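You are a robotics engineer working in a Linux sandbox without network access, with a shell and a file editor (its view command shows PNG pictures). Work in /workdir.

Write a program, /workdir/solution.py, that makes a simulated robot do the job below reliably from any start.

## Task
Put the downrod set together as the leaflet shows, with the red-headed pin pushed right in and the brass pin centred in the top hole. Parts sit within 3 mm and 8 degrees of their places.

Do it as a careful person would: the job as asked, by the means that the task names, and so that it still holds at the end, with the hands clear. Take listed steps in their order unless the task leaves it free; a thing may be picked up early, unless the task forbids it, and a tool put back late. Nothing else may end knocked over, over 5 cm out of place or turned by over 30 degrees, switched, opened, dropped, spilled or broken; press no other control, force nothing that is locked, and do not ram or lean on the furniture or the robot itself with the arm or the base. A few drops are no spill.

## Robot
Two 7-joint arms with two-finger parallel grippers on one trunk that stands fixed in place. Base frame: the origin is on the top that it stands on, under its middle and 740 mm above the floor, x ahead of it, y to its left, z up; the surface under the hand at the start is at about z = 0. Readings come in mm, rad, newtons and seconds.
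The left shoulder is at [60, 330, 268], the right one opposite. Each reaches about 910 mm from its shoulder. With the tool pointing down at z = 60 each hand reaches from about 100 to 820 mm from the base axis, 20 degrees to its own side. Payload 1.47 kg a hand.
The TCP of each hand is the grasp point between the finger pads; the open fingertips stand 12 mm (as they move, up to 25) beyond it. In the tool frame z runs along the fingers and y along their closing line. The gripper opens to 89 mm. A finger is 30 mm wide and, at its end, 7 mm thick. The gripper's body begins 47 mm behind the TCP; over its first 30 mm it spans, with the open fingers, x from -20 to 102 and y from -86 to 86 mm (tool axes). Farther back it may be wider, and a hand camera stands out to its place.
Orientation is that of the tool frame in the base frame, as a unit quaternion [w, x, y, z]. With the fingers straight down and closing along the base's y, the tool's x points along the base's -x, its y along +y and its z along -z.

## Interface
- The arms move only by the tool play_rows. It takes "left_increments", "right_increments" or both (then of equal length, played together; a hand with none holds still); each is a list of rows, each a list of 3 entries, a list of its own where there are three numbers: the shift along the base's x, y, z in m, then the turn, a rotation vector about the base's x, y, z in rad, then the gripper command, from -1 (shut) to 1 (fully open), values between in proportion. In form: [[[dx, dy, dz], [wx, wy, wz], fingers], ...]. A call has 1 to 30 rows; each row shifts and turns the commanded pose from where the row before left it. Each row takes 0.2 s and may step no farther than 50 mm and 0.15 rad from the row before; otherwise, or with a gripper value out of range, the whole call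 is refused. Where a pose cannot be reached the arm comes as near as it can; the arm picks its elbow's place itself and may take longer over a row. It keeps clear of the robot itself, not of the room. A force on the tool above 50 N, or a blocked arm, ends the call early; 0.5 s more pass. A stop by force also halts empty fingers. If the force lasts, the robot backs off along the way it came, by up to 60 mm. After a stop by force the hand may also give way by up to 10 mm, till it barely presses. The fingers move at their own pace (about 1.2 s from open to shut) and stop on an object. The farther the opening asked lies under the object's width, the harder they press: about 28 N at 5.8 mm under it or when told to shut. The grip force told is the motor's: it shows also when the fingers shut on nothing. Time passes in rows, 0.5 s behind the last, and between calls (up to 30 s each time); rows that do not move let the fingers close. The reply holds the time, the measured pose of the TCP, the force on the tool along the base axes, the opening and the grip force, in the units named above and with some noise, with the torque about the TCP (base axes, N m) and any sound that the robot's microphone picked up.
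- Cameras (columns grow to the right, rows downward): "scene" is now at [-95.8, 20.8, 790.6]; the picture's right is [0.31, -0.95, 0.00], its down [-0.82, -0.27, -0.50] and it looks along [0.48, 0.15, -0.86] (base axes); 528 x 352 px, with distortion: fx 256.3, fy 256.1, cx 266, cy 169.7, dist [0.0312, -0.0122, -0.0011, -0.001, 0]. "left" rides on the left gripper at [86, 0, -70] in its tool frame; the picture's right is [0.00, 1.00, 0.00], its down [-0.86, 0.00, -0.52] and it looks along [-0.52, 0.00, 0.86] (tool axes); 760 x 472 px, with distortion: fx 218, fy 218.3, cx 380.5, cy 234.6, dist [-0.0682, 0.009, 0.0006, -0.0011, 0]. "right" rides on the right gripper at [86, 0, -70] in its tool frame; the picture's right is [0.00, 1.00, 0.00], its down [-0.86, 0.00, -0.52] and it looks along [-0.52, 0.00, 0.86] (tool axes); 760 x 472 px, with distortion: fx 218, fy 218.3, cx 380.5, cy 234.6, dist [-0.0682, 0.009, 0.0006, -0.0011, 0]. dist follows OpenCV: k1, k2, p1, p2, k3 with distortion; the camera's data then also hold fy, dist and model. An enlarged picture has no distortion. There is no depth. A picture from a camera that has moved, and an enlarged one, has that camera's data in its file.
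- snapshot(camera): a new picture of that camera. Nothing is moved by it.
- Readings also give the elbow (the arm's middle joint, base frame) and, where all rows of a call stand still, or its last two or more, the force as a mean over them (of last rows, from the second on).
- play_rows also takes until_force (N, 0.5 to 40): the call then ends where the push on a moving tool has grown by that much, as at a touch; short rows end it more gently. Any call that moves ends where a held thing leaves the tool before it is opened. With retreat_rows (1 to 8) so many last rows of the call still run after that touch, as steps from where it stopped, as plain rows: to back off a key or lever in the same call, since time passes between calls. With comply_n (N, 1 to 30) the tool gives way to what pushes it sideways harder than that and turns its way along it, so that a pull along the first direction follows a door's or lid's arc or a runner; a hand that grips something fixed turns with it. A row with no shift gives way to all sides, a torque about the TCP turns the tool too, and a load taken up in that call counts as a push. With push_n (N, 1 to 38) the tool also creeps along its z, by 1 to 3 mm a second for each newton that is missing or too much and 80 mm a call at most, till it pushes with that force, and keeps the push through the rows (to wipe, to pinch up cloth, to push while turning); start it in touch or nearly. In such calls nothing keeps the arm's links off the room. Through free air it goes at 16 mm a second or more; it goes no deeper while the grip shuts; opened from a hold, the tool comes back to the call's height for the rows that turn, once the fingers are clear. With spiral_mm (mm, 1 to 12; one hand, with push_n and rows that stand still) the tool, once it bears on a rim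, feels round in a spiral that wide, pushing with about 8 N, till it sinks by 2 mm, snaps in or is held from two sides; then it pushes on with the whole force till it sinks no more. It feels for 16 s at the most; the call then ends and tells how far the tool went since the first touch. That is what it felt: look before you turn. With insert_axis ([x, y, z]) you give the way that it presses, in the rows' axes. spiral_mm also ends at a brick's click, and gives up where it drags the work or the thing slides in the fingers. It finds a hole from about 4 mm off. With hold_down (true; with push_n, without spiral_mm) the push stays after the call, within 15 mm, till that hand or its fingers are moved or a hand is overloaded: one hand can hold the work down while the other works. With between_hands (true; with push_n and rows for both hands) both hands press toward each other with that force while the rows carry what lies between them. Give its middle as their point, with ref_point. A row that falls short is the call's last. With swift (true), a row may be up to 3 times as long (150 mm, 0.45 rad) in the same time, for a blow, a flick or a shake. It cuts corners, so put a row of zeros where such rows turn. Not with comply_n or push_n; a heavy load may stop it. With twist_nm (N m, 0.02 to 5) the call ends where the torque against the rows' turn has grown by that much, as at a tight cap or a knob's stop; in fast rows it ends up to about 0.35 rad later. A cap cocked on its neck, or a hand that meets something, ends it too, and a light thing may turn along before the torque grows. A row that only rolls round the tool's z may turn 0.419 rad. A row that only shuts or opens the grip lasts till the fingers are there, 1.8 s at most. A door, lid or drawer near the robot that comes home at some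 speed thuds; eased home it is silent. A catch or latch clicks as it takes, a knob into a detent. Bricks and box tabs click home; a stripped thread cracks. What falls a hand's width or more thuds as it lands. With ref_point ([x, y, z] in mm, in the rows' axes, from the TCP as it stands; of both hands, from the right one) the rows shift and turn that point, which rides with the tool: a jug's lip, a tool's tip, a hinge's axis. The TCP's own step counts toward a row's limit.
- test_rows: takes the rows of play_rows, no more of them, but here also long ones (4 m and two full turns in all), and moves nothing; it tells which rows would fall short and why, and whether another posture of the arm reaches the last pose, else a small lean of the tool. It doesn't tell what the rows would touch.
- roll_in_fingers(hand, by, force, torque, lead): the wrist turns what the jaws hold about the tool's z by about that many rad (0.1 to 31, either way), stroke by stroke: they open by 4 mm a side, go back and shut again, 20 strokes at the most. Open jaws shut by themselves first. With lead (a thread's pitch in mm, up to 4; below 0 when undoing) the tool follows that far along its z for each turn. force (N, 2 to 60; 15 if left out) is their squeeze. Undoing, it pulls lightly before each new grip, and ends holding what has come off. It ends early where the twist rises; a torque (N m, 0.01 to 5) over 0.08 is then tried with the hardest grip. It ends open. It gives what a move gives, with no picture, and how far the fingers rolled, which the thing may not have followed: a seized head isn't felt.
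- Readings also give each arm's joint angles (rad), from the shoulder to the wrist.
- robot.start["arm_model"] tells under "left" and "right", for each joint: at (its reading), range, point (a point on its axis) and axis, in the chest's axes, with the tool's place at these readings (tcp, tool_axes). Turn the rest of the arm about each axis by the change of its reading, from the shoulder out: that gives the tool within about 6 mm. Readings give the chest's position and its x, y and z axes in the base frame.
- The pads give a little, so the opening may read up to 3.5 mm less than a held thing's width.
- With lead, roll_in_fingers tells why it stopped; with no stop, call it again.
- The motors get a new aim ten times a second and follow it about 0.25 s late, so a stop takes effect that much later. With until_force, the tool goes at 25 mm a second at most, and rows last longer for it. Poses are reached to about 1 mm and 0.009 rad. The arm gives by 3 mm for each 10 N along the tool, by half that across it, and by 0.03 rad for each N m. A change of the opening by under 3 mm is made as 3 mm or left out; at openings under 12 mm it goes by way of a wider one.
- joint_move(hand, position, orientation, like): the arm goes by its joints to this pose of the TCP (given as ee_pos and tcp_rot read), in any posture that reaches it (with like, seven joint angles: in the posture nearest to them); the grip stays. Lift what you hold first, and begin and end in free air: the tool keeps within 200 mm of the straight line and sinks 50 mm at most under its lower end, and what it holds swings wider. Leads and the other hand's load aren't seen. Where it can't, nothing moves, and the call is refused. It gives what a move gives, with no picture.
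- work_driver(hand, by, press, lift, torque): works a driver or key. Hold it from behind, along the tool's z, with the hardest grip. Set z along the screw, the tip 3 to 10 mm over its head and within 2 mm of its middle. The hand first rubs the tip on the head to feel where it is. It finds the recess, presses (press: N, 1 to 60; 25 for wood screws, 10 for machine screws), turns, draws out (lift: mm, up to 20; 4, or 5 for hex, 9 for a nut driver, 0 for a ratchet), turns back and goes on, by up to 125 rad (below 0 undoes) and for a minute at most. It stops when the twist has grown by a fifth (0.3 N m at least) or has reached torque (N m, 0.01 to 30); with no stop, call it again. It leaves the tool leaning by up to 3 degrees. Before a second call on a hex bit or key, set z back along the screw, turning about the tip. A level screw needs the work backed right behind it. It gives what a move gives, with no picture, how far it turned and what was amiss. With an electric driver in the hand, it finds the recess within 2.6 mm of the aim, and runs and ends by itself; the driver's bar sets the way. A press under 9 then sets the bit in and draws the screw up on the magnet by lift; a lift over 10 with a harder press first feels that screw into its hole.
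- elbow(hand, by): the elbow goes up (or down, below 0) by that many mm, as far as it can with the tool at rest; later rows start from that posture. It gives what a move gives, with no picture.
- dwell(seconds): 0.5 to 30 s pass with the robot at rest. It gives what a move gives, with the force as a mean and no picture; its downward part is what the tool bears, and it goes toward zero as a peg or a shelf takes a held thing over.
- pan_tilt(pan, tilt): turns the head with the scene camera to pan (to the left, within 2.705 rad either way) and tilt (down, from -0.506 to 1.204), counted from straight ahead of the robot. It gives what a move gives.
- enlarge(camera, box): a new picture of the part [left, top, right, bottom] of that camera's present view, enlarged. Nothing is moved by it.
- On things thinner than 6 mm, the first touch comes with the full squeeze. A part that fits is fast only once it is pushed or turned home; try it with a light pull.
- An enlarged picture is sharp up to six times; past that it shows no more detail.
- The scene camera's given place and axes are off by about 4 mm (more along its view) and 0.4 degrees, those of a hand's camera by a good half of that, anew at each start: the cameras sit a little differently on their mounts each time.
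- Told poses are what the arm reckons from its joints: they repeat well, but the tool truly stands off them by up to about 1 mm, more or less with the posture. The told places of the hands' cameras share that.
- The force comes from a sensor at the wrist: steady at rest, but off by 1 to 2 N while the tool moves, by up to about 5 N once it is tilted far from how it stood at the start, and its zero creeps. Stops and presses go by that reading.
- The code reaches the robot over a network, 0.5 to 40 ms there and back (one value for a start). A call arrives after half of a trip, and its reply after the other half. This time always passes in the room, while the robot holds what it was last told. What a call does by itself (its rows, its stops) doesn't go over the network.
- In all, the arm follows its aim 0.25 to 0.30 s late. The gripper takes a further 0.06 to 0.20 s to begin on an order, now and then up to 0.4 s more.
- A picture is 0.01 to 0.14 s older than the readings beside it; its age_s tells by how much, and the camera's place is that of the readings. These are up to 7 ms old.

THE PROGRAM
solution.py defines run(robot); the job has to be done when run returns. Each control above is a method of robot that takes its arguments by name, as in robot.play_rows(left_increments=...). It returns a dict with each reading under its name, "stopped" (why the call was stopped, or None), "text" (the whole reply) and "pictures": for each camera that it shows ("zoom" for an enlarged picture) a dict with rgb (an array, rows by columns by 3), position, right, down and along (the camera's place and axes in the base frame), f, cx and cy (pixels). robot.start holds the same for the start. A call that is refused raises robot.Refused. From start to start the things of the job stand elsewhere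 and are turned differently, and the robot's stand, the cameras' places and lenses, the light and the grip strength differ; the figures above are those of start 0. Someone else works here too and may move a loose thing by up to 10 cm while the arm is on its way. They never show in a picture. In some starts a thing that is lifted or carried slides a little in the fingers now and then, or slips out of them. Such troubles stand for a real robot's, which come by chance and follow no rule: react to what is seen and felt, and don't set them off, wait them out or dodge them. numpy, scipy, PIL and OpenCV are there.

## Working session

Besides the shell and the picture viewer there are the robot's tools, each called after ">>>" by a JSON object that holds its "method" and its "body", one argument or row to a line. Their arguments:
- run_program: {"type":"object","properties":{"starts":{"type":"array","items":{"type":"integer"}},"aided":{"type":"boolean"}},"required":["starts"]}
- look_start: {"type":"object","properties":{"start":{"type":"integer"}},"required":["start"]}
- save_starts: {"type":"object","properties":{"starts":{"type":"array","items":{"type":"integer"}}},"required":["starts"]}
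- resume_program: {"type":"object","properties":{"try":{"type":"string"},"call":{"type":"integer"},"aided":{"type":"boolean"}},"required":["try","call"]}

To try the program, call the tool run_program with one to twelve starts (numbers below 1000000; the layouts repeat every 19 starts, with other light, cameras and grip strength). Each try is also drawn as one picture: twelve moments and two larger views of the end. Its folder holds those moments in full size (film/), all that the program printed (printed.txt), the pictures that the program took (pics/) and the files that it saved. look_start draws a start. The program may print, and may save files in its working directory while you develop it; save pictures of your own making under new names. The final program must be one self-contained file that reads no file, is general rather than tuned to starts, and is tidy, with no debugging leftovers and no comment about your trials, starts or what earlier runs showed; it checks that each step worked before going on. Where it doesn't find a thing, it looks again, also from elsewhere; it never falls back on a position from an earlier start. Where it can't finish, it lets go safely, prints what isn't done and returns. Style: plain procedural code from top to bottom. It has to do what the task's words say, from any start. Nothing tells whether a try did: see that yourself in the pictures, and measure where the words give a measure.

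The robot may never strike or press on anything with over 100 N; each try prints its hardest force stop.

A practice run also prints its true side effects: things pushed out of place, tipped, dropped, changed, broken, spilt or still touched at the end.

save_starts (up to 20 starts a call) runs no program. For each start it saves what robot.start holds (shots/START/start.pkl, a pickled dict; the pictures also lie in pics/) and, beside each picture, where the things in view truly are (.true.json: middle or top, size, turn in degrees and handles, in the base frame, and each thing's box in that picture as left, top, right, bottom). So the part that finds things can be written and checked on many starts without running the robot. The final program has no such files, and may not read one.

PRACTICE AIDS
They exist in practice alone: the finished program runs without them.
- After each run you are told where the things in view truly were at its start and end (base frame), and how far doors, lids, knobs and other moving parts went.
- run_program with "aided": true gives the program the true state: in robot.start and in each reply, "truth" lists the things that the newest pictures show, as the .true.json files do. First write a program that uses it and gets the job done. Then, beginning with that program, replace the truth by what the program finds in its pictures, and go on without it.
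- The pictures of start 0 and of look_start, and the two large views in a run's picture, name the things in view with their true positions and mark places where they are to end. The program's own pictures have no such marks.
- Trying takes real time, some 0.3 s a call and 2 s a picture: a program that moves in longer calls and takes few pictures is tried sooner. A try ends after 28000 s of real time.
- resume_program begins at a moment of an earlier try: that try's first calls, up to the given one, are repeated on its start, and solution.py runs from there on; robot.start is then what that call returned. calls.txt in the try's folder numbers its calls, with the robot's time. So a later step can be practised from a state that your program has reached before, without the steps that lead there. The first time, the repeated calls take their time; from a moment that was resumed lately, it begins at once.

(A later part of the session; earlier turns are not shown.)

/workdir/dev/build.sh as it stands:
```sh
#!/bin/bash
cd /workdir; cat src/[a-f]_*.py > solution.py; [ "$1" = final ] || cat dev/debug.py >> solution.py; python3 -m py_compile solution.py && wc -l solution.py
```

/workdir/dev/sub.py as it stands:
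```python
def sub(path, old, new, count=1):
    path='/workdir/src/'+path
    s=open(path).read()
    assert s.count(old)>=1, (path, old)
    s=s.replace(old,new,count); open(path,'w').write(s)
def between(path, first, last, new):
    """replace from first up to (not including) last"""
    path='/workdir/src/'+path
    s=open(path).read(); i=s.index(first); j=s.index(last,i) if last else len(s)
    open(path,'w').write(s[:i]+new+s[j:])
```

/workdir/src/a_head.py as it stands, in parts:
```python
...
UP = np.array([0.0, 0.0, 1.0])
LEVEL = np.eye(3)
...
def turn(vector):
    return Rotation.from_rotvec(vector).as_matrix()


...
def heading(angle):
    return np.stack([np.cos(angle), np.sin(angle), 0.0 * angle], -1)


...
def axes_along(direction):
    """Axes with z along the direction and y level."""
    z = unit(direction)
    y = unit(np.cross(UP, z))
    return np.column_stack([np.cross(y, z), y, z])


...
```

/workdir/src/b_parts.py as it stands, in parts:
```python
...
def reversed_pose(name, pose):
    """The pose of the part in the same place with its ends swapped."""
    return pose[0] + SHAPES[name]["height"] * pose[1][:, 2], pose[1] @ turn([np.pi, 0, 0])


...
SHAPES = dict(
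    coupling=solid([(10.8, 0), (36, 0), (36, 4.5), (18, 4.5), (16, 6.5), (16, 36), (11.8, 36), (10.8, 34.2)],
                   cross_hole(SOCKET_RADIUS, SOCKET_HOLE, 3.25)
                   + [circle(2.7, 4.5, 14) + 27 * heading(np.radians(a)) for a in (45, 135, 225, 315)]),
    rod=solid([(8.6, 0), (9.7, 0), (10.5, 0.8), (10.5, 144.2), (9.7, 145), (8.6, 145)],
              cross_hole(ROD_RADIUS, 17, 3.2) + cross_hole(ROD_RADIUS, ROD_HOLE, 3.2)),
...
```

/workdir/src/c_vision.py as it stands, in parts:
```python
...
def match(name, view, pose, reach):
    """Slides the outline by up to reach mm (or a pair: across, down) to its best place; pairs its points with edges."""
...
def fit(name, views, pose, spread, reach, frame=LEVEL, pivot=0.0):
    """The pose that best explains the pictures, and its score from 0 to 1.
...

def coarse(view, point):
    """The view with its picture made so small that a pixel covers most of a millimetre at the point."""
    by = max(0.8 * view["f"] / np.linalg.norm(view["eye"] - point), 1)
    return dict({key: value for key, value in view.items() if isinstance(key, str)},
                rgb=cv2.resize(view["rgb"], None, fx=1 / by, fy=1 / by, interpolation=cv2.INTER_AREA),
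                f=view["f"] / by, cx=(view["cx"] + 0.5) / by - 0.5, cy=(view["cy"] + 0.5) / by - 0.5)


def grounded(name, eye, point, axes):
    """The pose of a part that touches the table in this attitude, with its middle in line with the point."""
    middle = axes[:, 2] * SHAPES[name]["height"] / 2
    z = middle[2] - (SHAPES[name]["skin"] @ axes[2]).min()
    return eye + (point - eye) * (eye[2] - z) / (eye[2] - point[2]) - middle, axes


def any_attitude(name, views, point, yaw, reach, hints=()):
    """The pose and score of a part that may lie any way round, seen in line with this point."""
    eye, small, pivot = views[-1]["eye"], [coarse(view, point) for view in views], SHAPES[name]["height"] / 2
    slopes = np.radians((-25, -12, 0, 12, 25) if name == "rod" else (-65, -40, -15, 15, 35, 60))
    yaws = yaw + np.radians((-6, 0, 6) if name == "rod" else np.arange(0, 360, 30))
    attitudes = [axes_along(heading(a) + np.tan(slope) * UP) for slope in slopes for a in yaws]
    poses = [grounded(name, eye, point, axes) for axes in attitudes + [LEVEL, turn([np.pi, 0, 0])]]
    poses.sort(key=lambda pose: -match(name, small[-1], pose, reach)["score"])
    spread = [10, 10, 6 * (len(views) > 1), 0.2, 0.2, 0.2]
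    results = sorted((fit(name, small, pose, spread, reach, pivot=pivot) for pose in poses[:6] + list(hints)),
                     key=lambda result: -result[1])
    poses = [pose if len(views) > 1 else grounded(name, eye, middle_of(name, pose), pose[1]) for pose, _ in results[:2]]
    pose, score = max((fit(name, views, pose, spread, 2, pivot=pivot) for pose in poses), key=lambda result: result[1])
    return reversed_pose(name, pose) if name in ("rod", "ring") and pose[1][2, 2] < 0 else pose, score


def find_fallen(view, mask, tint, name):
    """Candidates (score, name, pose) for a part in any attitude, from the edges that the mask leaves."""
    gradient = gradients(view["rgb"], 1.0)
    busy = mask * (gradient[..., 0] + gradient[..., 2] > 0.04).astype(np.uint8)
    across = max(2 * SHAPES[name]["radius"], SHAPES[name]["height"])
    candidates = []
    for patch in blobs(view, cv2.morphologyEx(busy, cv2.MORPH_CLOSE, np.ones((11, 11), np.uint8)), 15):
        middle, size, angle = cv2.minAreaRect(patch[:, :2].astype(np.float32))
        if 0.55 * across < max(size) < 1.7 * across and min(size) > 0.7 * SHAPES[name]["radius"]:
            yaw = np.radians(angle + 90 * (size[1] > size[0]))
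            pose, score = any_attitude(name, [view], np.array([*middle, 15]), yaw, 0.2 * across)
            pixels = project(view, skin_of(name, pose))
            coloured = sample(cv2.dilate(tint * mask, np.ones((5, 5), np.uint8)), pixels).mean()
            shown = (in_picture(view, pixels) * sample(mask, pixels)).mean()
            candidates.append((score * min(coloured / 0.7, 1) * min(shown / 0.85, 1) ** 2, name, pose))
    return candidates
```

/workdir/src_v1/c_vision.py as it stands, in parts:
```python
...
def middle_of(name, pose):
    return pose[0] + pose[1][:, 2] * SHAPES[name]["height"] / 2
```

```bash
cd /workdir && PYTHONPATH=dev python3 - <<'E'
from sub import *
sub('c_vision.py','''def coarse(view, point):
    """The view with its picture made so small that a pixel covers most of a millimetre at the point."""
    by = max(0.8 * view["f"]''','''def coarse(view, point, grain):
    """The view with its picture made so small that a pixel covers grain mm at the point."""
    by = max(grain * view["f"]''')
between('c_vision.py','    eye, small, pivot = views[-1]','def find_fallen','''    slopes = np.radians((-25, -12, 0, 12, 25) if name == "rod" else (-65, -40, -15, 15, 35, 60))
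    yaws = yaw + np.radians((-6, 0, 6) if name == "rod" else np.arange(0, 360, 30))
    attitudes = [axes_along(heading(a) + np.tan(slope) * UP) for slope in slopes for a in yaws]
    eye, rough = views[-1]["eye"], coarse(views[-1], point, 0.8)
    poses = [grounded(name, eye, point, axes) for axes in attitudes + [LEVEL, turn([np.pi, 0, 0])]]
    poses = sorted(poses, key=lambda pose: -match(name, rough, pose, reach)["score"])[:6] + list(hints)
    spread = [10, 10, 6 * (len(views) > 1), 0.2, 0.2, 0.2]
    for grain, slide, keep in ((0.8, reach, 3), (0.35, 2, 1), (0, 1, 1)):
        small = [coarse(view, point, grain) for view in views]
        results = sorted((fit(name, small, pose, spread, slide, pivot=SHAPES[name]["height"] / 2) for pose in poses),
                         key=lambda result: -result[1])[:keep]
        poses = [pose if spread[2] else grounded(name, eye, middle_of(name, pose), pose[1]) for pose, _ in results]
    pose, score = results[0]
    return reversed_pose(name, pose) if name in ("rod", "ring") and pose[1][2, 2] < 0 else pose, score


''')
E
dev/build.sh final; sed -i 's/Pool(4)/Pool(2)/' dev/t_att.py; time python3 dev/t_att.py 2>&1 | cut -c1-190 | tail -30; sed -n 1,30p dev/t_fallen.py | cut -c1-200
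```

```text
2030 solution.py
131 mean old 0.60824 new 0.64192 time 1.5190839694656488
028_start34 ball [84] 0.45 0.55 [413.49 225.1   27.95] [409.8 234.3  21.3] [-0.83 -0.5  -0.24] [0.82 0.52 0.24] 1.0
028_start34 ball [92] 0 0.43 [410. 235.  21.] [410.1 234.5  21. ] [0.82 0.48 0.3 ] [0.68 0.46 0.57] 1.0
028_start34 ball [86] 0 0.44 [410. 235.  21.] [408.4 233.4  21.7] [0.82 0.48 0.3 ] [0.85 0.5  0.17] 1.0
028_start34 ball [84, 85, 86] 0 0.6 [410. 235.  21.] [411.  234.8  20.9] [0.82 0.48 0.3 ] [0.81 0.48 0.34] 1.6
028_start34 ball [93] 0 0.44 [410. 235.  21.] [408.2 233.3  21.7] [0.82 0.48 0.3 ] [0.85 0.51 0.17] 1.0
028_start34 ball [97] 0 0.55 [410. 235.  21.] [409.7 234.1  21.5] [0.82 0.48 0.3 ] [0.82 0.52 0.24] 1.0
028_start34 ball [98] 0 0.62 [410. 235.  21.] [410.7 234.3  21.3] [0.82 0.48 0.3 ] [0.81 0.48 0.34] 1.0
import sys,pickle,time,glob,cv2,numpy as np
sys.path.insert(0,'/workdir/dev')
from rect import tile
exec(''.join(open(f).read() for f in sorted(glob.glob('/workdir/src/[a-f]_*.py'))))
np.set_printoptions(precision=1,suppress=True)
def clean(v): return {k:x for k,x in v.items() if not isinstance(k,float)}
cases=[]
for s,nm,who,k in ((0,'rod','rod',1),(0,'ring','rod',0),(0,'ring','rod',1),(5,'rod','rod',1),(5,'ring','cover',0),(5,'ring','cover',1),(5,'coupling','cover',1),(5,'ball','ball',0),(5,'ball','ball',1),
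    d=[x for x in pickle.load(open(f'/workdir/runs/019_start{s}/drops.pkl','rb')) if x['name']==nm][0]
    cases.append((who,clean(d['shots'][k]['view']),d['world']['leaflet']))
def fromlog(run,i):
    e=pickle.load(open(f'/workdir/runs/{run}/log.pkl','rb'))[i]; v=clean(e['view']); v['rgb']=cv2.imdecode(e['jpg'],1); return v
L0=cases[0][2]
cases+= [('ball',fromlog('017_start0',i),L0) for i in (68,69,72)]+[('rod',fromlog('018_start1',i),(np.array([480.,238,0]),LEVEL)) for i in (24,25)]
ims=[]
for who,v,leaf in cases:
    world['leaflet']=leaf; t=time.time()
    mask=open_table(v); tints=colours(v,mask)
    found=sorted(find_standing(v,mask,tints,[n for n in SIGNS if n not in v['screens']]),key=lambda c:-c[0]/USUAL_SCORE[c[1]]); seen={}
    for sc,n,p in found:
        if sc>0.78*USUAL_SCORE[n] and n not in seen and not any(apart(p[0],q[0])<SHAPES[n]['radius']+SHAPES[m]['radius']-12 for m,q in seen.items()): seen[n]=p
    for n,p in seen.items():
        if n!=who: blot(mask,v,skin_of(n,p),4)
    mask[cv2.dilate(tints['blue'],np.ones((11,11),np.uint8))>0]=0
    c=find_fallen(v,mask,who)
    print(len(ims),who,'standing:',[(n,round(s,2)) for s,n,p in found if seen.get(n) is p],[(round(s,2),middle_of(n,p).round().tolist(),round(np.degrees(np.arcsin(p[1][2,2])))) for s,n,p in c],f'{time
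    im=v['rgb'].copy(); im[mask==0]//=2
    for j,(sc,n,p) in enumerate(sorted(c,key=lambda c:-c[0])):
        for u,w in traced(n,v,p,*outline(SHAPES[n],(v['eye']-p[0])@p[1]))[1]: cv2.circle(im,(int(u),int(w)),1,(0,255,0) if j==0 else (255,0,0),-1)
    im=cv2.resize(im[::-1,::-1],None,fx=.42,fy=.42,interpolation=cv2.INTER_AREA); cv2.putText(im,f'{len(ims)} {who}',(3,14),0,.5,(255,255,0),1); ims.append(im)
real	1m47.290s
user	3m18.786s
sys	0m2.350s
```

```bash
cd /workdir && ls && wc -l src/* solution.py && cat dev/build.sh
```

```text
__pycache__
dev
pics
runs
shots
solution.py
src
src_bak_025
src_v1
start0
    94 src/a_head.py
   141 src/b_parts.py
   398 src/c_vision.py
   454 src/d_robot.py
   487 src/e_handling.py
   456 src/f_steps.py
  2030 solution.py
  4060 total
#!/bin/bash
cd /workdir; cat src/[a-f]_*.py > solution.py; [ "$1" = final ] || cat dev/debug.py >> solution.py; python3 -m py_compile solution.py && wc -l solution.py
```

```bash
cd /workdir && cat src/a_head.py src/b_parts.py
```

```text
"""Puts the downrod set together: coupling, rod, red-headed pin, cover, ring, cup, ball, brass pin.

Lengths are in mm and angles in rad. A pose is a pair (origin, axes) in the base frame. Every part
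is a solid of revolution about its z; it is measured by fitting its outline to a hand's picture.
"""
import functools
import itertools

import cv2
import numpy as np
from scipy.optimize import least_squares
from scipy.spatial.transform import Rotation

UP = np.array([0.0, 0.0, 1.0])
LEVEL = np.eye(3)


class Setback(Exception):
    """A step did not work out; the text says what was seen or felt."""


# ---------------------------------------------------------------- geometry

def turn(vector):
    return Rotation.from_rotvec(vector).as_matrix()


def turn_between(old, new):
    return Rotation.from_matrix(new @ old.T).as_rotvec()


def unit(v):
    return v / np.maximum(np.linalg.norm(v, axis=-1, keepdims=True), 1e-9)


def wrap(angle):
    return (angle + np.pi) % (2 * np.pi) - np.pi


def heading(angle):
    return np.stack([np.cos(angle), np.sin(angle), 0.0 * angle], -1)


def bearing(v):
    return np.arctan2(v[1], v[0])


def flat(point):
    return np.array([point[0], point[1], 0.0])


def apart(a, b):
    return np.hypot(a[0] - b[0], a[1] - b[1])


def align(old, new):
    """The smallest turn that takes one direction to the other."""
    axis = np.cross(old, new)
    return turn(unit(axis) * np.arctan2(np.linalg.norm(axis), old @ new))


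def axes_along(direction):
    """Axes with z along the direction and y level."""
    z = unit(direction)
    y = unit(np.cross(UP, z))
    return np.column_stack([np.cross(y, z), y, z])


def compose(outer, inner):
    return outer[0] + outer[1] @ inner[0], outer[1] @ inner[1]


def relative(frame, pose):
    return frame[1].T @ (pose[0] - frame[0]), frame[1].T @ pose[1]


def shifted(pose, by):
    return pose[0] + by, pose[1]


def unlike(a, b):
    """How far two poses are from each other, a turn counting as it moves a point 60 mm out."""
    return np.linalg.norm(a[0] - b[0]) + 60 * np.linalg.norm(turn_between(a[1], b[1]))


def circle(radius, z, count):
    return radius * heading(np.arange(count) * 2 * np.pi / count) + z * UP


def block(*spans, gap):
    """A grid of points that fills the box with these (low, high) spans."""
    lines = [np.linspace(a, b, int(np.ceil(abs(b - a) / gap)) + 1) for a, b in spans]
    return np.stack(np.meshgrid(*lines, indexing="ij"), -1).reshape(-1, len(spans))


# ---------------------------------------------------------------- the things of the job

def solid(profile, holes=()):
    """A solid of revolution from its (radius, z) profile; holes are the rims of its drillings.

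    field tells the distance from it on a 0.2 mm grid of its section; skin is points all over it."""
    profile = np.array(profile, float)
    radius, height = profile.max(0)
    section = np.zeros((int(height * 5) + 300, int(radius * 5) + 150), np.uint8)
    cv2.fillPoly(section, [np.round((profile * 5 + [0, 150]) * 16).astype(np.int32)], 1, shift=4)
    outside, inside = [cv2.distanceTransform(image, cv2.DIST_L2, 5) for image in (1 - section, section)]
    rims = np.vstack([np.linspace(a, b, int(np.linalg.norm(b - a) / 12) + 1, endpoint=False)
                      for a, b in zip(profile, np.roll(profile, -1, 0))])
    return dict(profile=profile, radius=radius, height=height, holes=list(holes), field=(outside - inside) / 5,
                skin=np.vstack([circle(r, z, 8 + 4 * int(r / 12)) for r, z in rims]))


def gap_to(shape, points):
    """How far points in the solid's own frame are from it, true up to 30 mm; below 0 inside it."""
    rows, columns = shape["field"].shape
    r = np.minimum(np.round(np.hypot(points[..., 0], points[..., 1]) * 5).astype(int), columns - 1)
    return shape["field"][np.clip(np.round(points[..., 2] * 5 + 150).astype(int), 0, rows - 1), r]


def skin_of(name, pose):
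    return pose[0] + SHAPES[name]["skin"] @ pose[1].T


def middle_of(name, pose):
    return pose[0] + pose[1][:, 2] * SHAPES[name]["height"] / 2


def upright(pose):
    return pose[1][2, 2] > 0.98


def reversed_pose(name, pose):
    """The pose of the part in the same place with its ends swapped."""
    return pose[0] + SHAPES[name]["height"] * pose[1][:, 2], pose[1] @ turn([np.pi, 0, 0])


def cross_hole(wall, z, radius):
    y, dz, _ = circle(radius, 0, 20).T
    return [np.column_stack([side * np.sqrt(wall ** 2 - y ** 2), y, z + dz]) for side in (1, -1)]


SOCKET_FLOOR, SOCKET_RADIUS, SOCKET_HOLE, SOCKET_TOP = 5.0, 16.0, 22.0, 36.0
ROD_RADIUS, ROD_HOLE, ROD_LENGTH = 10.5, 128.0, 145.0
RED_SHAFT = 36.0

SHAPES = dict(
    coupling=solid([(10.8, 0), (36, 0), (36, 4.5), (18, 4.5), (16, 6.5), (16, 36), (11.8, 36), (10.8, 34.2)],
                   cross_hole(SOCKET_RADIUS, SOCKET_HOLE, 3.25)
                   + [circle(2.7, 4.5, 14) + 27 * heading(np.radians(a)) for a in (45, 135, 225, 315)]),
    rod=solid([(8.6, 0), (9.7, 0), (10.5, 0.8), (10.5, 144.2), (9.7, 145), (8.6, 145)],
              cross_hole(ROD_RADIUS, 17, 3.2) + cross_hole(ROD_RADIUS, ROD_HOLE, 3.2)),
    red=solid([(0, 0), (1.2, 0), (3, 2.8), (3, 36), (6.5, 36), (6.5, 49), (5.7, 50), (0, 50)]),
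    cover=solid([(38, 0), (40, 0), (40, 22), (37, 26), (28, 32), (16.7, 35), (16.7, 45.2), (15.9, 46),
                 (10.9, 46), (10.9, 32), (38, 22)]),
    ring=solid([(11.9, 0), (23.4, 0), (24, 0.6), (24, 10.4), (23.4, 11), (11.9, 11), (10.95, 9.9), (10.95, 1)]),
    cup=solid([(11.2, 0), (22, 0), (28, 4), (32, 8), (40, 18), (46.4, 29), (49.3, 39), (50, 46), (48.4, 46),
               (47.5, 39), (44.5, 29), (38.5, 18.5), (31, 9), (27, 5), (22, 2.5), (11.2, 1.6)]),
    ball=solid([(12, 0), (15.5, 0), (19, 5), (21.2, 11), (22.5, 17), (23, 23), (23, 29), (22, 30), (12, 30),
                (11, 29), (11, 1)]),
    brass=solid([(0, 0), (1.2, 0), (3, 2.8), (3, 39.2), (1.2, 42), (0, 42)]),
)
PINS = ("red", "brass")
TITLES = dict(coupling="coupling", rod="rod", red="red-headed pin", cover="cover", ring="trim ring",
              cup="ceiling cup", ball="hanger ball", brass="brass pin")

# How high each part's lower face lies on the finished set.
SEATS = dict(cover=6.0, ring=52.4, cup=63.4, ball=66.0)

# A pin's hole: its height, the radius of its wall and how far past its middle the pin's tip belongs.
# The pin, in about this hold, starts lead before the wall and aim over the hole, with the hand at one of these rolls.
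PIN_HOLES = dict(
    red=dict(height=SOCKET_HOLE, wall=SOCKET_RADIUS, home=RED_SHAFT - SOCKET_RADIUS, lead=20, aim=-1.0,
             hold=(np.array([54, 0, 20.5]), turn([0, -np.pi / 2, 0])), rolls=(0.6, -0.6, 0.8, -0.8)),
    brass=dict(height=SOCKET_FLOOR + ROD_HOLE, wall=ROD_RADIUS, home=SHAPES["brass"]["height"] / 2, lead=45, aim=0.4,
               hold=(np.array([49, 0, 22.5]), turn([0, -np.pi / 2, 0])), rolls=(0.0, 0.3, -0.3)),
)

# For a standing part: its width between the pads and the height of the fingertips on it.
GRIPS = dict(coupling=(32, 16), rod=(21, 112), cover=(33.3, 36), ring=(48, 1.5), cup=(5.5, 36), ball=(45.6, 18))
CUP_WALL = 46.5

# For a part that has fallen over: its width where it is widest, and how far along its z that is.
WAISTS = dict(coupling=(72, 2.5), rod=(21, 110), cover=(80, 11), ring=(48, 5.5), ball=(45.6, 24))

# The pin rest, a plate with five posts: x, y, half length, half width and height of each.
REST_BLOCKS = [(0, 0, 45, 32, 3.5), (-28, 22, 7, 2, 17), (-28, -2, 7, 2, 17), (-28, -17, 3, 4.5, 9.5),
               (28, 16, 7, 2, 17), (28, -16, 7, 2, 17)]


def wire_frame(blocks):
    """A thing known by the edges of its upright blocks, all but the first standing on the first."""
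    lines, floor = [], blocks[0][4]
    for x, y, length, width, height in blocks:
        corners = [np.array([x + i * length, y + j * width, floor]) for i, j in ((1, 1), (1, -1), (-1, -1), (-1, 1))]
        lines += zip(corners, np.roll(corners, 1, 0))
        lines += [(corner, flat(corner) + height * UP) for corner in corners if height > floor]
    points = [np.linspace(a, b, int(np.linalg.norm(b - a) / 2) + 2)[1:-1] for a, b in lines]
    tangents = [np.tile(unit(b - a), (len(line), 1)) for (a, b), line in zip(lines, points)]
    return dict(wires=(np.vstack(points), np.vstack(tangents)))


SHAPES["rest"] = wire_frame(REST_BLOCKS)

# What tells a standing part from above: level circles (radius, z) that are rims, and those of its colour.
SIGNS = dict(
    coupling=dict(rims=[(36, 4), (16, 36), (11, 36)], colour="pale", faces=[(22, 4), (32, 4)]),
    rod=dict(rims=[(10.5, 145)], colour="dark", faces=[(7, 50), (7, 80), (7, 110), (7, 140)]),
    cover=dict(rims=[(40, 2), (40, 22), (16.7, 46), (11, 46)], colour="dark", faces=[(24, 33), (34, 24)]),
    ring=dict(rims=[(24, 11), (11, 11)], colour="gold", faces=[(17.5, 11)]),
    cup=dict(rims=[(50, 46), (11.2, 1)], colour="dark", faces=[(44, 46), (30, 30)]),
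    ball=dict(rims=[(23, 30), (11, 30)], colour="dark", faces=[(17, 30)]),
)

USUAL_SCORE = dict(coupling=0.58, rod=0.75, red=0.58, cover=0.7, ring=0.8, cup=0.76, ball=0.82, brass=0.74)

# The leaflet is a sloping board; this is how dark its print is, coarsely.
LEAFLET_WIDTH, LEAFLET_FACE, LEAFLET_DEPTH, LEAFLET_SLOPE = 420.0, 300.0, 193.0, np.radians(62)
LEAFLET_PRINT = (
    ".+++++++++.+++..............",
    ".....++....++....+..+++...+.",
    "....+++....+....++..+#+..++.",
    "........#....+.....+....#+..",
    "..+#....#....#.....#...+##..",
    ".+##++..#....#....###...#+..",
    ".+++++..#....#+...###..+##+.",
    "........++..++++..+++.+####.",
    "++..##+..+##+.+++..+..+++++.",
    "...+.....+++..+..+###+......",
    ".+###..+##..+##+.#####+####.",
    "..##+.+###+.####.+###+#####+",
    "..+#...+##...##+.+###++####.",
    "..##+..###..+##+.####+.+##..",
    "..+++..+++..+++++.+++....+++",
)
```

```bash
cd /workdir && cat src/c_vision.py
```

```text
# ---------------------------------------------------------------- outlines in pictures

def project(view, points):
    q = (points - view["eye"]) @ view["axes"]
    depth = np.maximum(q[..., 2], 1.0)
    x, y = q[..., 0] / depth, q[..., 1] / depth
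    r2 = np.minimum(x * x + y * y, 4.0)
    scale = view["f"] * (1 + view["dist"][0] * r2 + view["dist"][1] * r2 * r2)
    return np.stack([x * scale + view["cx"], y * scale + view["cy"]], -1)


def on_plane(view, pixels, z):
    """Where the rays through these pixels of an enlarged picture meet the level z."""
    ray = np.insert((pixels - [view["cx"], view["cy"]]) / view["f"], 2, 1.0, -1) @ view["axes"].T
    return view["eye"] + ray * (z - view["eye"][2]) / np.minimum(ray[..., 2:], -1e-3)


def in_picture(view, pixels, border=4):
    size = np.array(view["rgb"].shape[1::-1])
    return ((pixels >= border) & (pixels < size - border)).all(-1)


def sample(image, pixels):
    where = np.ascontiguousarray(pixels.reshape(-1, pixels.shape[-2], 2), np.float32)
    return cv2.remap(image, where, None, cv2.INTER_LINEAR).reshape(pixels.shape[:-1] + image.shape[2:])


def gradients(rgb, blur):
    image = cv2.GaussianBlur(np.sqrt(rgb.astype(np.float32) + 12), (0, 0), blur)
    gx, gy = cv2.Sobel(image, -1, 1, 0) * blur / 8, cv2.Sobel(image, -1, 0, 1) * blur / 8
    return np.dstack([(gx * gx).mean(2), (gx * gy).mean(2), (gy * gy).mean(2)])


def edge_across(gradient, nx, ny):
    across = gradient[..., 0] * nx * nx + 2 * gradient[..., 1] * nx * ny + gradient[..., 2] * ny * ny
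    return np.sqrt(np.maximum(3 * across - 2 * (gradient[..., 0] + gradient[..., 2]), 0))


def edges(view, blur, pixels, normals):
    """How strong an edge with the given normal is at each pixel."""
    if blur not in view:
        view[blur] = gradients(view["rgb"], blur)
    return edge_across(sample(view[blur], pixels), normals[..., 0], normals[..., 1])


def soft(strength):
    return strength / (strength + 0.15)


def behind(shape, points, eye, depth):
    """Which points (in the solid's own frame) the solid hides from the eye."""
    ray = points[:, None] + unit(eye - points)[:, None] * np.arange(0.6, depth, 0.6)[:, None]
    return (gap_to(shape, ray) < -0.5).any(1)


def screened(view, points, name):
    """Which points of the named thing are hidden by the fingers, their load or the parts already fitted."""
    hidden = np.zeros(len(points), bool)
    for screen, (origin, axes) in view["screens"].items():
        if screen != name:
            hidden |= behind(SHAPES[screen], (points - origin) @ axes, (view["eye"] - origin) @ axes, 150)
    tcp, axes = view["tool"]
    ray = (points - tcp) @ axes + ((view["eye"] - points) @ axes) * np.linspace(0, 0.95, 120)[:, None, None]
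    back = fingertip(view["gap"]) + 1 - ray[..., 2]
    out = np.abs(ray[..., 1]) - view["gap"] / 2
    return hidden | ((np.abs(ray[..., 0]) < 17) & (back > 0) & (out > -0.6) & (out < 9 + 0.4 * back)).any(0)


def hole_rims(shape, eye):
    """Points and tangents of the drillings that face the eye."""
    points = np.vstack(shape["holes"])
    tangents = np.vstack([unit(np.roll(rim, -1, 0) - np.roll(rim, 1, 0)) for rim in shape["holes"]])
    facing = (unit(points[:, :2]) * unit(eye[:2] - points[:, :2])).sum(1) > 0.4
    facing |= np.hypot(points[:, 0], points[:, 1]) > 20
    return points[facing], tangents[facing]


def outline(shape, eye):
    """Points and tangents of the rims and silhouettes seen from the eye, in the solid's own frame."""
    if "wires" in shape:
        return shape["wires"]
    corners = shape["profile"]
    sides = np.roll(corners, -1, 0) - corners
    normals = unit(sides[:, ::-1] * [1, -1])
    distance, azimuth = np.hypot(eye[0], eye[1]), bearing(eye)
    found = [hole_rims(shape, eye)] if shape["holes"] else []
    for (r, z), side, before, normal in zip(corners, sides, np.roll(normals, 1, 0), normals):
        if r > 0:
            t = np.linspace(0, 2 * np.pi, int(np.clip(4.2 * r, 24, 90)), endpoint=False)
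            a, b = [n[0] * (distance * np.cos(t) - r) + n[1] * (eye[2] - z) > 0 for n in (before, normal)]
            t = azimuth + t[a | b if before @ normal < 0.8 else a != b]
            found.append((r * heading(t) + z * UP, heading(t + np.pi / 2)))
        graze = normal[0] * r - normal[1] * (eye[2] - z)
        if normal[0] > 0 and abs(graze) < normal[0] * distance:
            count = int(np.ceil(np.linalg.norm(side) / 1.5))
            line = [r, z] + side * (np.arange(count)[:, None] + 0.5) / count
            for t in azimuth + np.array([1, -1]) * np.arccos(graze / (normal[0] * distance)):
                plane = np.array([heading(t), UP])
                found.append((line @ plane, np.tile(unit(side) @ plane, (count, 1))))
    points, tangents = [np.vstack(part) for part in zip(*found)]
    seen = ~behind(shape, points, eye, np.hypot(2 * shape["radius"], shape["height"]))
    return points[seen], tangents[seen]


def traced(name, view, pose, points, tangents):
    """The outline points that show in the picture, with their pixels and normals there."""
    placed = pose[0] + points @ pose[1].T
    pixels = project(view, placed)
    normals = unit(project(view, placed + 0.2 * tangents @ pose[1].T) - pixels)[:, ::-1] * [1, -1]
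    shown = in_picture(view, pixels) & ~screened(view, placed, name)
    return points[shown], pixels[shown], normals[shown]


def match(name, view, pose, reach):
    """Slides the outline by up to reach mm (or a pair: across, down) to its best place; pairs its points with edges."""
    points, pixels, normals = traced(name, view, pose, *outline(SHAPES[name], (view["eye"] - pose[0]) @ pose[1]))
    if len(points) < 12:
        return dict(points=points, normals=normals, target=pixels, weight=np.zeros(len(points)), score=0.0)
    span = np.maximum([2, 2], reach * view["f"] / np.linalg.norm(view["eye"] - pose[0] - pose[1] @ points.mean(0)))
    for blur in (4.0, 2.0, 1.0):
        if blur == 1 or span.max() >= 5 * blur:
            shifts = block(*zip(-span, span), gap=blur if blur > 1 else 0.7)
            scores = soft(edges(view, blur, pixels + shifts[:, None], normals)).mean(1)
            pixels, span = pixels + shifts[scores.argmax()], np.minimum(span, 2.5 * blur)
    steps = np.arange(-3, 3.01, 0.5)
    strength = edges(view, 1.0, pixels + steps[:, None, None] * normals, normals)
    peak = (strength[1:-1] >= strength[:-2]) & (strength[1:-1] > strength[2:])
    best = (peak * soft(strength[1:-1]) * np.exp(-steps[1:-1, None] ** 2 / 8)).argmax(0)
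    low, top, high = [strength[best + k, np.arange(len(best))] for k in range(3)]
    offset = steps[best + 1] + 0.25 * np.clip((high - low) / np.maximum(2 * top - low - high, 1e-6), -1, 1)
    return dict(points=points, normals=normals, target=pixels + offset[:, None] * normals,
                weight=soft(top) * peak[best, np.arange(len(best))], score=scores.max())


def misfit(pairs, view, pose):
    error = project(view, pose[0] + pairs["points"] @ pose[1].T) - pairs["target"]
    return (error * pairs["normals"]).sum(1) * pairs["weight"]


def fit(name, views, pose, spread, reach, frame=LEVEL, pivot=0.0):
    """The pose that best explains the pictures, and its score from 0 to 1.

    spread tells how far the pose may be off along and about the axes of frame; it turns about
    the point of its own z given by pivot."""
    spread = np.array(spread, float)
    x = np.zeros(np.count_nonzero(spread))

    def placed(x):
        change = np.zeros(6)
        change[spread > 0] = x * spread[spread > 0]
        axes = turn(frame @ change[3:]) @ pose[1]
        return pose[0] + frame @ change[:3] + (pose[1] - axes)[:, 2] * pivot, axes

    def errors(x):
        trial = placed(x)
        return np.hstack([0.5 * misfit(pairs, view, trial) for pairs, view in zip(found, views)] + [x])

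    for slide in (reach, reach / 2, np.minimum(reach / 4, 0.5), 0):
        found = [match(name, view, placed(x), slide) for view in views]
        x = least_squares(errors, x, loss="soft_l1", f_scale=0.5, max_nfev=10).x
    return placed(x), np.mean([pairs["score"] for pairs in found])


def hole_evidence(name, view, pose):
    """Positive if the picture shows drillings where the part in this pose would have them."""
    eye = (view["eye"] - pose[0]) @ pose[1]
    points, tangents = hole_rims(SHAPES[name], eye)
    seen = ~behind(SHAPES[name], points, eye, 60)
    _, pixels, normals = traced(name, view, pose, points[seen], tangents[seen])
    return (soft(edges(view, 1.0, pixels, normals)) - 0.3).sum() if len(pixels) else 0.0


def spun(name, views, pose):
    """The pose turned about its z so that its drillings lie on those seen in the last view.

    Between two ways a quarter turn apart, as the coupling's screw holes allow, all the views decide."""
    options = [(pose[0], pose[1] @ turn(UP * angle)) for angle in np.radians(np.arange(0, 180, 2))]
    best = max(options, key=lambda option: hole_evidence(name, views[-1], option))
    return best if name == "rod" else quartered(views, best)


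def quartered(views, pose):
    options = [pose, (pose[0], pose[1] @ turn(UP * np.pi / 2))]
    placed = [[fit("coupling", [view], option, [4, 4, 0, 0, 0, 0.02], 4)[0] for view in views] for option in options]
    scores = [sum(hole_evidence("coupling", view, seen) for view, seen in zip(views, poses)) for poses in placed]
    return options[np.argmax(scores)]


# ---------------------------------------------------------------- finding things on the table

MAP_CORNER, MAP_CELL = np.array([-20.0, -720.0]), 1.5


def leaflet_face(u, v):
    """Points of the leaflet's face, u to the left and v up from the middle of its lower edge."""
    return np.stack([v * np.cos(LEAFLET_SLOPE), u, v * np.sin(LEAFLET_SLOPE)], -1)


def find_leaflet(view):
    """The pose of the middle of the leaflet's lower edge (x into the board), and the likeness."""
    dark = np.array([[".+#".index(c) for c in row] for row in LEAFLET_PRINT], float)
    row, column = (np.indices(dark.shape).reshape(2, -1) + 0.5) / np.array(dark.shape)[:, None]
    face = leaflet_face(LEAFLET_WIDTH * (0.5 - column), LEAFLET_FACE * (1 - row))
    wanted = unit(dark.mean() - dark.ravel())
    grey = view["rgb"].mean(2).astype(np.float32)
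    middle, span = np.array([500.0, 0.0, 0.0]), np.array([300.0, 560.0, 1.2])
    for step, blur in ((16.0, 3.0), (4.0, 1.5)):
        image = cv2.GaussianBlur(grey, (0, 0), blur)
        places = middle[:2] + block((-span[0], span[0]), (-span[1], span[1]), gap=step)
        results = []
        for yaw in middle[2] + np.arange(-span[2], span[2] + 1e-6, step / 160):
            seen = sample(image, project(view, np.insert(places, 2, 0, 1)[:, None] + face @ turn(UP * yaw).T))
            seen -= seen.mean(1, keepdims=True)
            likeness = seen @ wanted / np.hypot(np.linalg.norm(seen, axis=1), 100)
            results.append((likeness.max(), *places[likeness.argmax()], yaw))
        score, *middle = max(results)
        span = np.array([24.0, 24.0, 0.15])
    return (flat(middle), turn(UP * middle[2])), score


def blot(mask, view, points, margin):
    """Clears from a picture's mask what the hull of these points covers."""
    hull = cv2.convexHull(np.clip(project(view, points), -2e4, 2e4).astype(np.int32))
    cv2.fillConvexPoly(mask, hull, 0)
    cv2.polylines(mask, [hull], True, 0, 2 * margin)


def open_table(view):
    """A mask of the picture without the leaflet, the robot's feet and what is far away."""
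    height, width = view["rgb"].shape[:2]
    ground = on_plane(view, np.dstack(np.meshgrid(np.arange(width), np.arange(height))), 0)
    mask = ((np.abs(ground[..., 0] - 350) < 370) & (np.abs(ground[..., 1]) < 720)).astype(np.uint8)
    origin, axes = world["leaflet"]
    mask[((ground - origin) @ axes)[..., 0] > LEAFLET_DEPTH] = 0
    corners = leaflet_face(*block((-LEAFLET_WIDTH / 2, LEAFLET_WIDTH / 2), (0, LEAFLET_FACE), gap=60).T)
    blot(mask, view, origin + np.vstack([corners, corners * [1, 1, 0]]) @ axes.T, 6)
    for foot in (*SHOULDER.values(), np.zeros(3)):
        blot(mask, view, foot + circle(62, 0, 16), 1)
    for name, pose in view["screens"].items():
        blot(mask, view, skin_of(name, pose), 2)
    for side in (1, -1):
        pad = block((-17, 17), (0, 16), (-20, fingertip(view["gap"]) + 1), gap=50) + [0, view["gap"] / 2, 0]
        blot(mask, view, view["tool"][0] + (pad * [1, side, 1]) @ view["tool"][1].T, 2)
    return mask


def colours(view, mask):
    """Masks of the colours of the parts, judged against the bare table."""
    rgb = cv2.GaussianBlur(view["rgb"].astype(np.float32), (0, 0), 0.8) + 4
    pale = (mask > 0) & (rgb.min(2) > 0.65 * rgb.max(2)) & (rgb.mean(2) > 0.6 * np.percentile(rgb, 70))
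    table = np.median(rgb[pale], 0) if pale.sum() > 500 else np.median(rgb, (0, 1))
    r, g, b = np.moveaxis(rgb / table, 2, 0)
    light = (r + g + b) / 3
    found = dict(red=(r > 1.6 * g) & (r > 1.6 * b) & (r > 0.5),
                 gold=(g > 1.35 * b) & (r > 1.55 * b) & (r < 1.55 * g) & (r > 0.4),
                 blue=(b > 1.5 * r) & (b > 1.2 * g))
    plain = ~(found["red"] | found["gold"] | found["blue"])
    found.update(dark=plain & (light < 0.7) & (g < 1.3 * r), pale=plain & (light > 0.6))
    return {name: (where & (mask > 0)).astype(np.uint8) for name, where in found.items()}


def circle_mean(layers, view, radius, z):
    """For each place on the map, the mean of the layers round a level circle over that place.

    The layers show the picture as cast on the table; each point takes the one for its direction."""
    grow = view["eye"][2] / (view["eye"][2] - z)
    offsets = np.round(circle(radius * grow / MAP_CELL, 0, 32)).astype(int)
    total = sum(np.roll(layers[k // 2 % len(layers)], -offset[:2], (0, 1)) for k, offset in enumerate(offsets))
    under = (view["eye"][1::-1] - MAP_CORNER[::-1]) / MAP_CELL
    back = np.column_stack([grow * np.eye(2), (1 - grow) * under])
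    return cv2.warpAffine(total / 32, back, total.shape[::-1], flags=cv2.INTER_LINEAR | cv2.WARP_INVERSE_MAP)


def find_standing(view, mask, tints, names):
    """Candidates (score, name, pose) for the parts that stand on the table."""
    cells = MAP_CORNER + MAP_CELL * np.moveaxis(np.indices((500, 960)), 0, -1)
    pixels = project(view, np.insert(cells, 2, 0, -1))
    gradient = gradients(sample(view["rgb"], pixels), 1.0)
    valid = cv2.erode(sample(mask, pixels), np.ones((5, 5), np.uint8))
    rims = [valid * soft(edge_across(gradient, np.sin(a), np.cos(a))).astype(np.float32)
            for a in (np.arange(8) + 0.25) * np.pi / 8]
    candidates = []
    for name in names:
        sign = SIGNS[name]
        tint = [sample(tints[sign["colour"]], pixels).astype(np.float32)]
        likeness = (np.mean([circle_mean(rims, view, *rim) for rim in sign["rims"]], 0)
                    * np.mean([circle_mean(tint, view, *face) for face in sign["faces"]], 0) ** 2)
        for _ in range(3):
            cell = np.unravel_index(likeness.argmax(), likeness.shape)
            if likeness[cell] < 0.1:
                break
            pose, score = fit(name, [view], (flat(cells[cell]), LEVEL), [3, 3, 0, 0, 0, 0], 2)
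            candidates.append((np.sqrt(score * likeness[cell]), name, pose))
            cv2.circle(likeness, (int(cell[1]), int(cell[0])), 20, 0, -1)
    return candidates


def blobs(view, mask, z):
    """The mask's patches as points on the level z, the largest first."""
    count, labels, stats, _ = cv2.connectedComponentsWithStats(cv2.dilate(mask, np.ones((3, 3), np.uint8)))
    order = [k for k in 1 + np.argsort(-stats[1:, cv2.CC_STAT_AREA]) if stats[k, cv2.CC_STAT_AREA] > 20]
    return [on_plane(view, np.argwhere((labels == k) & (mask > 0))[:, ::-1], z) for k in order[:6]]


def find_rod(view, tints):
    """Candidates (score, name, pose) for the rod from its blue holder, for pictures in which its top is unclear."""
    candidates = []
    for patch in blobs(view, tints["blue"], 15):
        pose, score = fit("rod", [view], (flat(patch.mean(0)), LEVEL), [5, 5, 0, 0, 0, 0], 12)
        pixels = project(view, pose[0] + np.arange(45, 120, 10)[:, None] * UP)
        dark = (in_picture(view, pixels) * sample(tints["dark"], pixels)).mean()
        candidates.append((0.8 * np.sqrt(score) * min(dark / 0.8, 1), "rod", pose))
    return candidates


def lying(name, point, yaw):
    """The pose of a pin that lies with the middle of its coloured part at this point."""
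    direction = unit(heading(yaw) + UP * (0.11 if name == "red" else 0))
    return point - direction * (43 if name == "red" else 21), axes_along(direction)


def find_pin(view, tint, name):
    """Candidates (score, name, pose) for a pin, from the patches of its colour."""
    candidates = []
    for patch in blobs(view, tint, 6.5 if name == "red" else 3.0):
        middle, size, angle = cv2.minAreaRect(patch[:, :2].astype(np.float32))
        if not (8 < max(size) < 32 if name == "red" else 15 < max(size) < 58 and min(size) < 18):
            continue
        point = np.array([*middle, patch[0, 2]])
        yaws = np.arange(0, 360, 10) if name == "red" else angle + 90 * (size[1] > size[0]) + np.arange(-8, 9, 4)
        poses = [lying(name, point, yaw) for yaw in np.radians(yaws)]
        pose = max(poses, key=lambda pose: match(name, view, pose, 3)["score"])
        pose, score = fit(name, [view], pose, [3, 3, 0, 0, 0, 0.1], 3, pivot=SHAPES[name]["height"] / 2)
        candidates.append((score, name, pose))
    return candidates


def find_rest(view, blue):
    """The pose of the pin rest if all of it shows in the picture."""
    for patch in blobs(view, blue, REST_BLOCKS[0][4]):
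        middle, size, angle = cv2.minAreaRect(patch[:, :2].astype(np.float32))
        if 82 < max(size) < 105 and 56 < min(size) < 78:
            yaw = np.radians(angle + 90 * (size[1] > size[0]))
            return max((fit("rest", [view], (flat(middle), turn(UP * (yaw + half))), [3, 3, 0, 0, 0, 0.05], 6)
                        for half in (0, np.pi)), key=lambda result: result[1])[0]
    return None


def coarse(view, point, grain):
    """The view with its picture made so small that a pixel covers grain mm at the point."""
    by = max(grain * view["f"] / np.linalg.norm(view["eye"] - point), 1)
    return dict({key: value for key, value in view.items() if isinstance(key, str)},
                rgb=cv2.resize(view["rgb"], None, fx=1 / by, fy=1 / by, interpolation=cv2.INTER_AREA),
                f=view["f"] / by, cx=(view["cx"] + 0.5) / by - 0.5, cy=(view["cy"] + 0.5) / by - 0.5)


def grounded(name, eye, point, axes):
    """The pose of a part that touches the table in this attitude, with its middle in line with the point."""
    middle = axes[:, 2] * SHAPES[name]["height"] / 2
    z = middle[2] - (SHAPES[name]["skin"] @ axes[2]).min()
    return eye + (point - eye) * (eye[2] - z) / (eye[2] - point[2]) - middle, axes


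def any_attitude(name, views, point, yaw, reach, hints=()):
    """The pose and score of a part that may lie any way round, seen in line with this point."""
    slopes = np.radians((-25, -12, 0, 12, 25) if name == "rod" else (-65, -40, -15, 15, 35, 60))
    yaws = yaw + np.radians((-6, 0, 6) if name == "rod" else np.arange(0, 360, 30))
    attitudes = [axes_along(heading(a) + np.tan(slope) * UP) for slope in slopes for a in yaws]
    eye, rough = views[-1]["eye"], coarse(views[-1], point, 0.8)
    poses = [grounded(name, eye, point, axes) for axes in attitudes + [LEVEL, turn([np.pi, 0, 0])]]
    poses = sorted(poses, key=lambda pose: -match(name, rough, pose, reach)["score"])[:6] + list(hints)
    spread = [10, 10, 6 * (len(views) > 1), 0.2, 0.2, 0.2]
    for grain, slide, keep in ((0.8, reach, 3), (0.35, 2, 1), (0, 1, 1)):
        small = [coarse(view, point, grain) for view in views]
        results = sorted((fit(name, small, pose, spread, slide, pivot=SHAPES[name]["height"] / 2) for pose in poses),
                         key=lambda result: -result[1])[:keep]
        poses = [pose if spread[2] else grounded(name, eye, middle_of(name, pose), pose[1]) for pose, _ in results]
    pose, score = results[0]
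    return reversed_pose(name, pose) if name in ("rod", "ring") and pose[1][2, 2] < 0 else pose, score


def find_fallen(view, mask, tint, name):
    """Candidates (score, name, pose) for a part in any attitude, from the edges that the mask leaves."""
    gradient = gradients(view["rgb"], 1.0)
    busy = mask * (gradient[..., 0] + gradient[..., 2] > 0.04).astype(np.uint8)
    across = max(2 * SHAPES[name]["radius"], SHAPES[name]["height"])
    candidates = []
    for patch in blobs(view, cv2.morphologyEx(busy, cv2.MORPH_CLOSE, np.ones((11, 11), np.uint8)), 15):
        middle, size, angle = cv2.minAreaRect(patch[:, :2].astype(np.float32))
        if 0.55 * across < max(size) < 1.7 * across and min(size) > 0.7 * SHAPES[name]["radius"]:
            yaw = np.radians(angle + 90 * (size[1] > size[0]))
            pose, score = any_attitude(name, [view], np.array([*middle, 15]), yaw, 0.2 * across)
            pixels = project(view, skin_of(name, pose))
            coloured = sample(cv2.dilate(tint * mask, np.ones((5, 5), np.uint8)), pixels).mean()
            shown = (in_picture(view, pixels) * sample(mask, pixels)).mean()
            candidates.append((score * min(coloured / 0.7, 1) * min(shown / 0.85, 1) ** 2, name, pose))
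    return candidates
```

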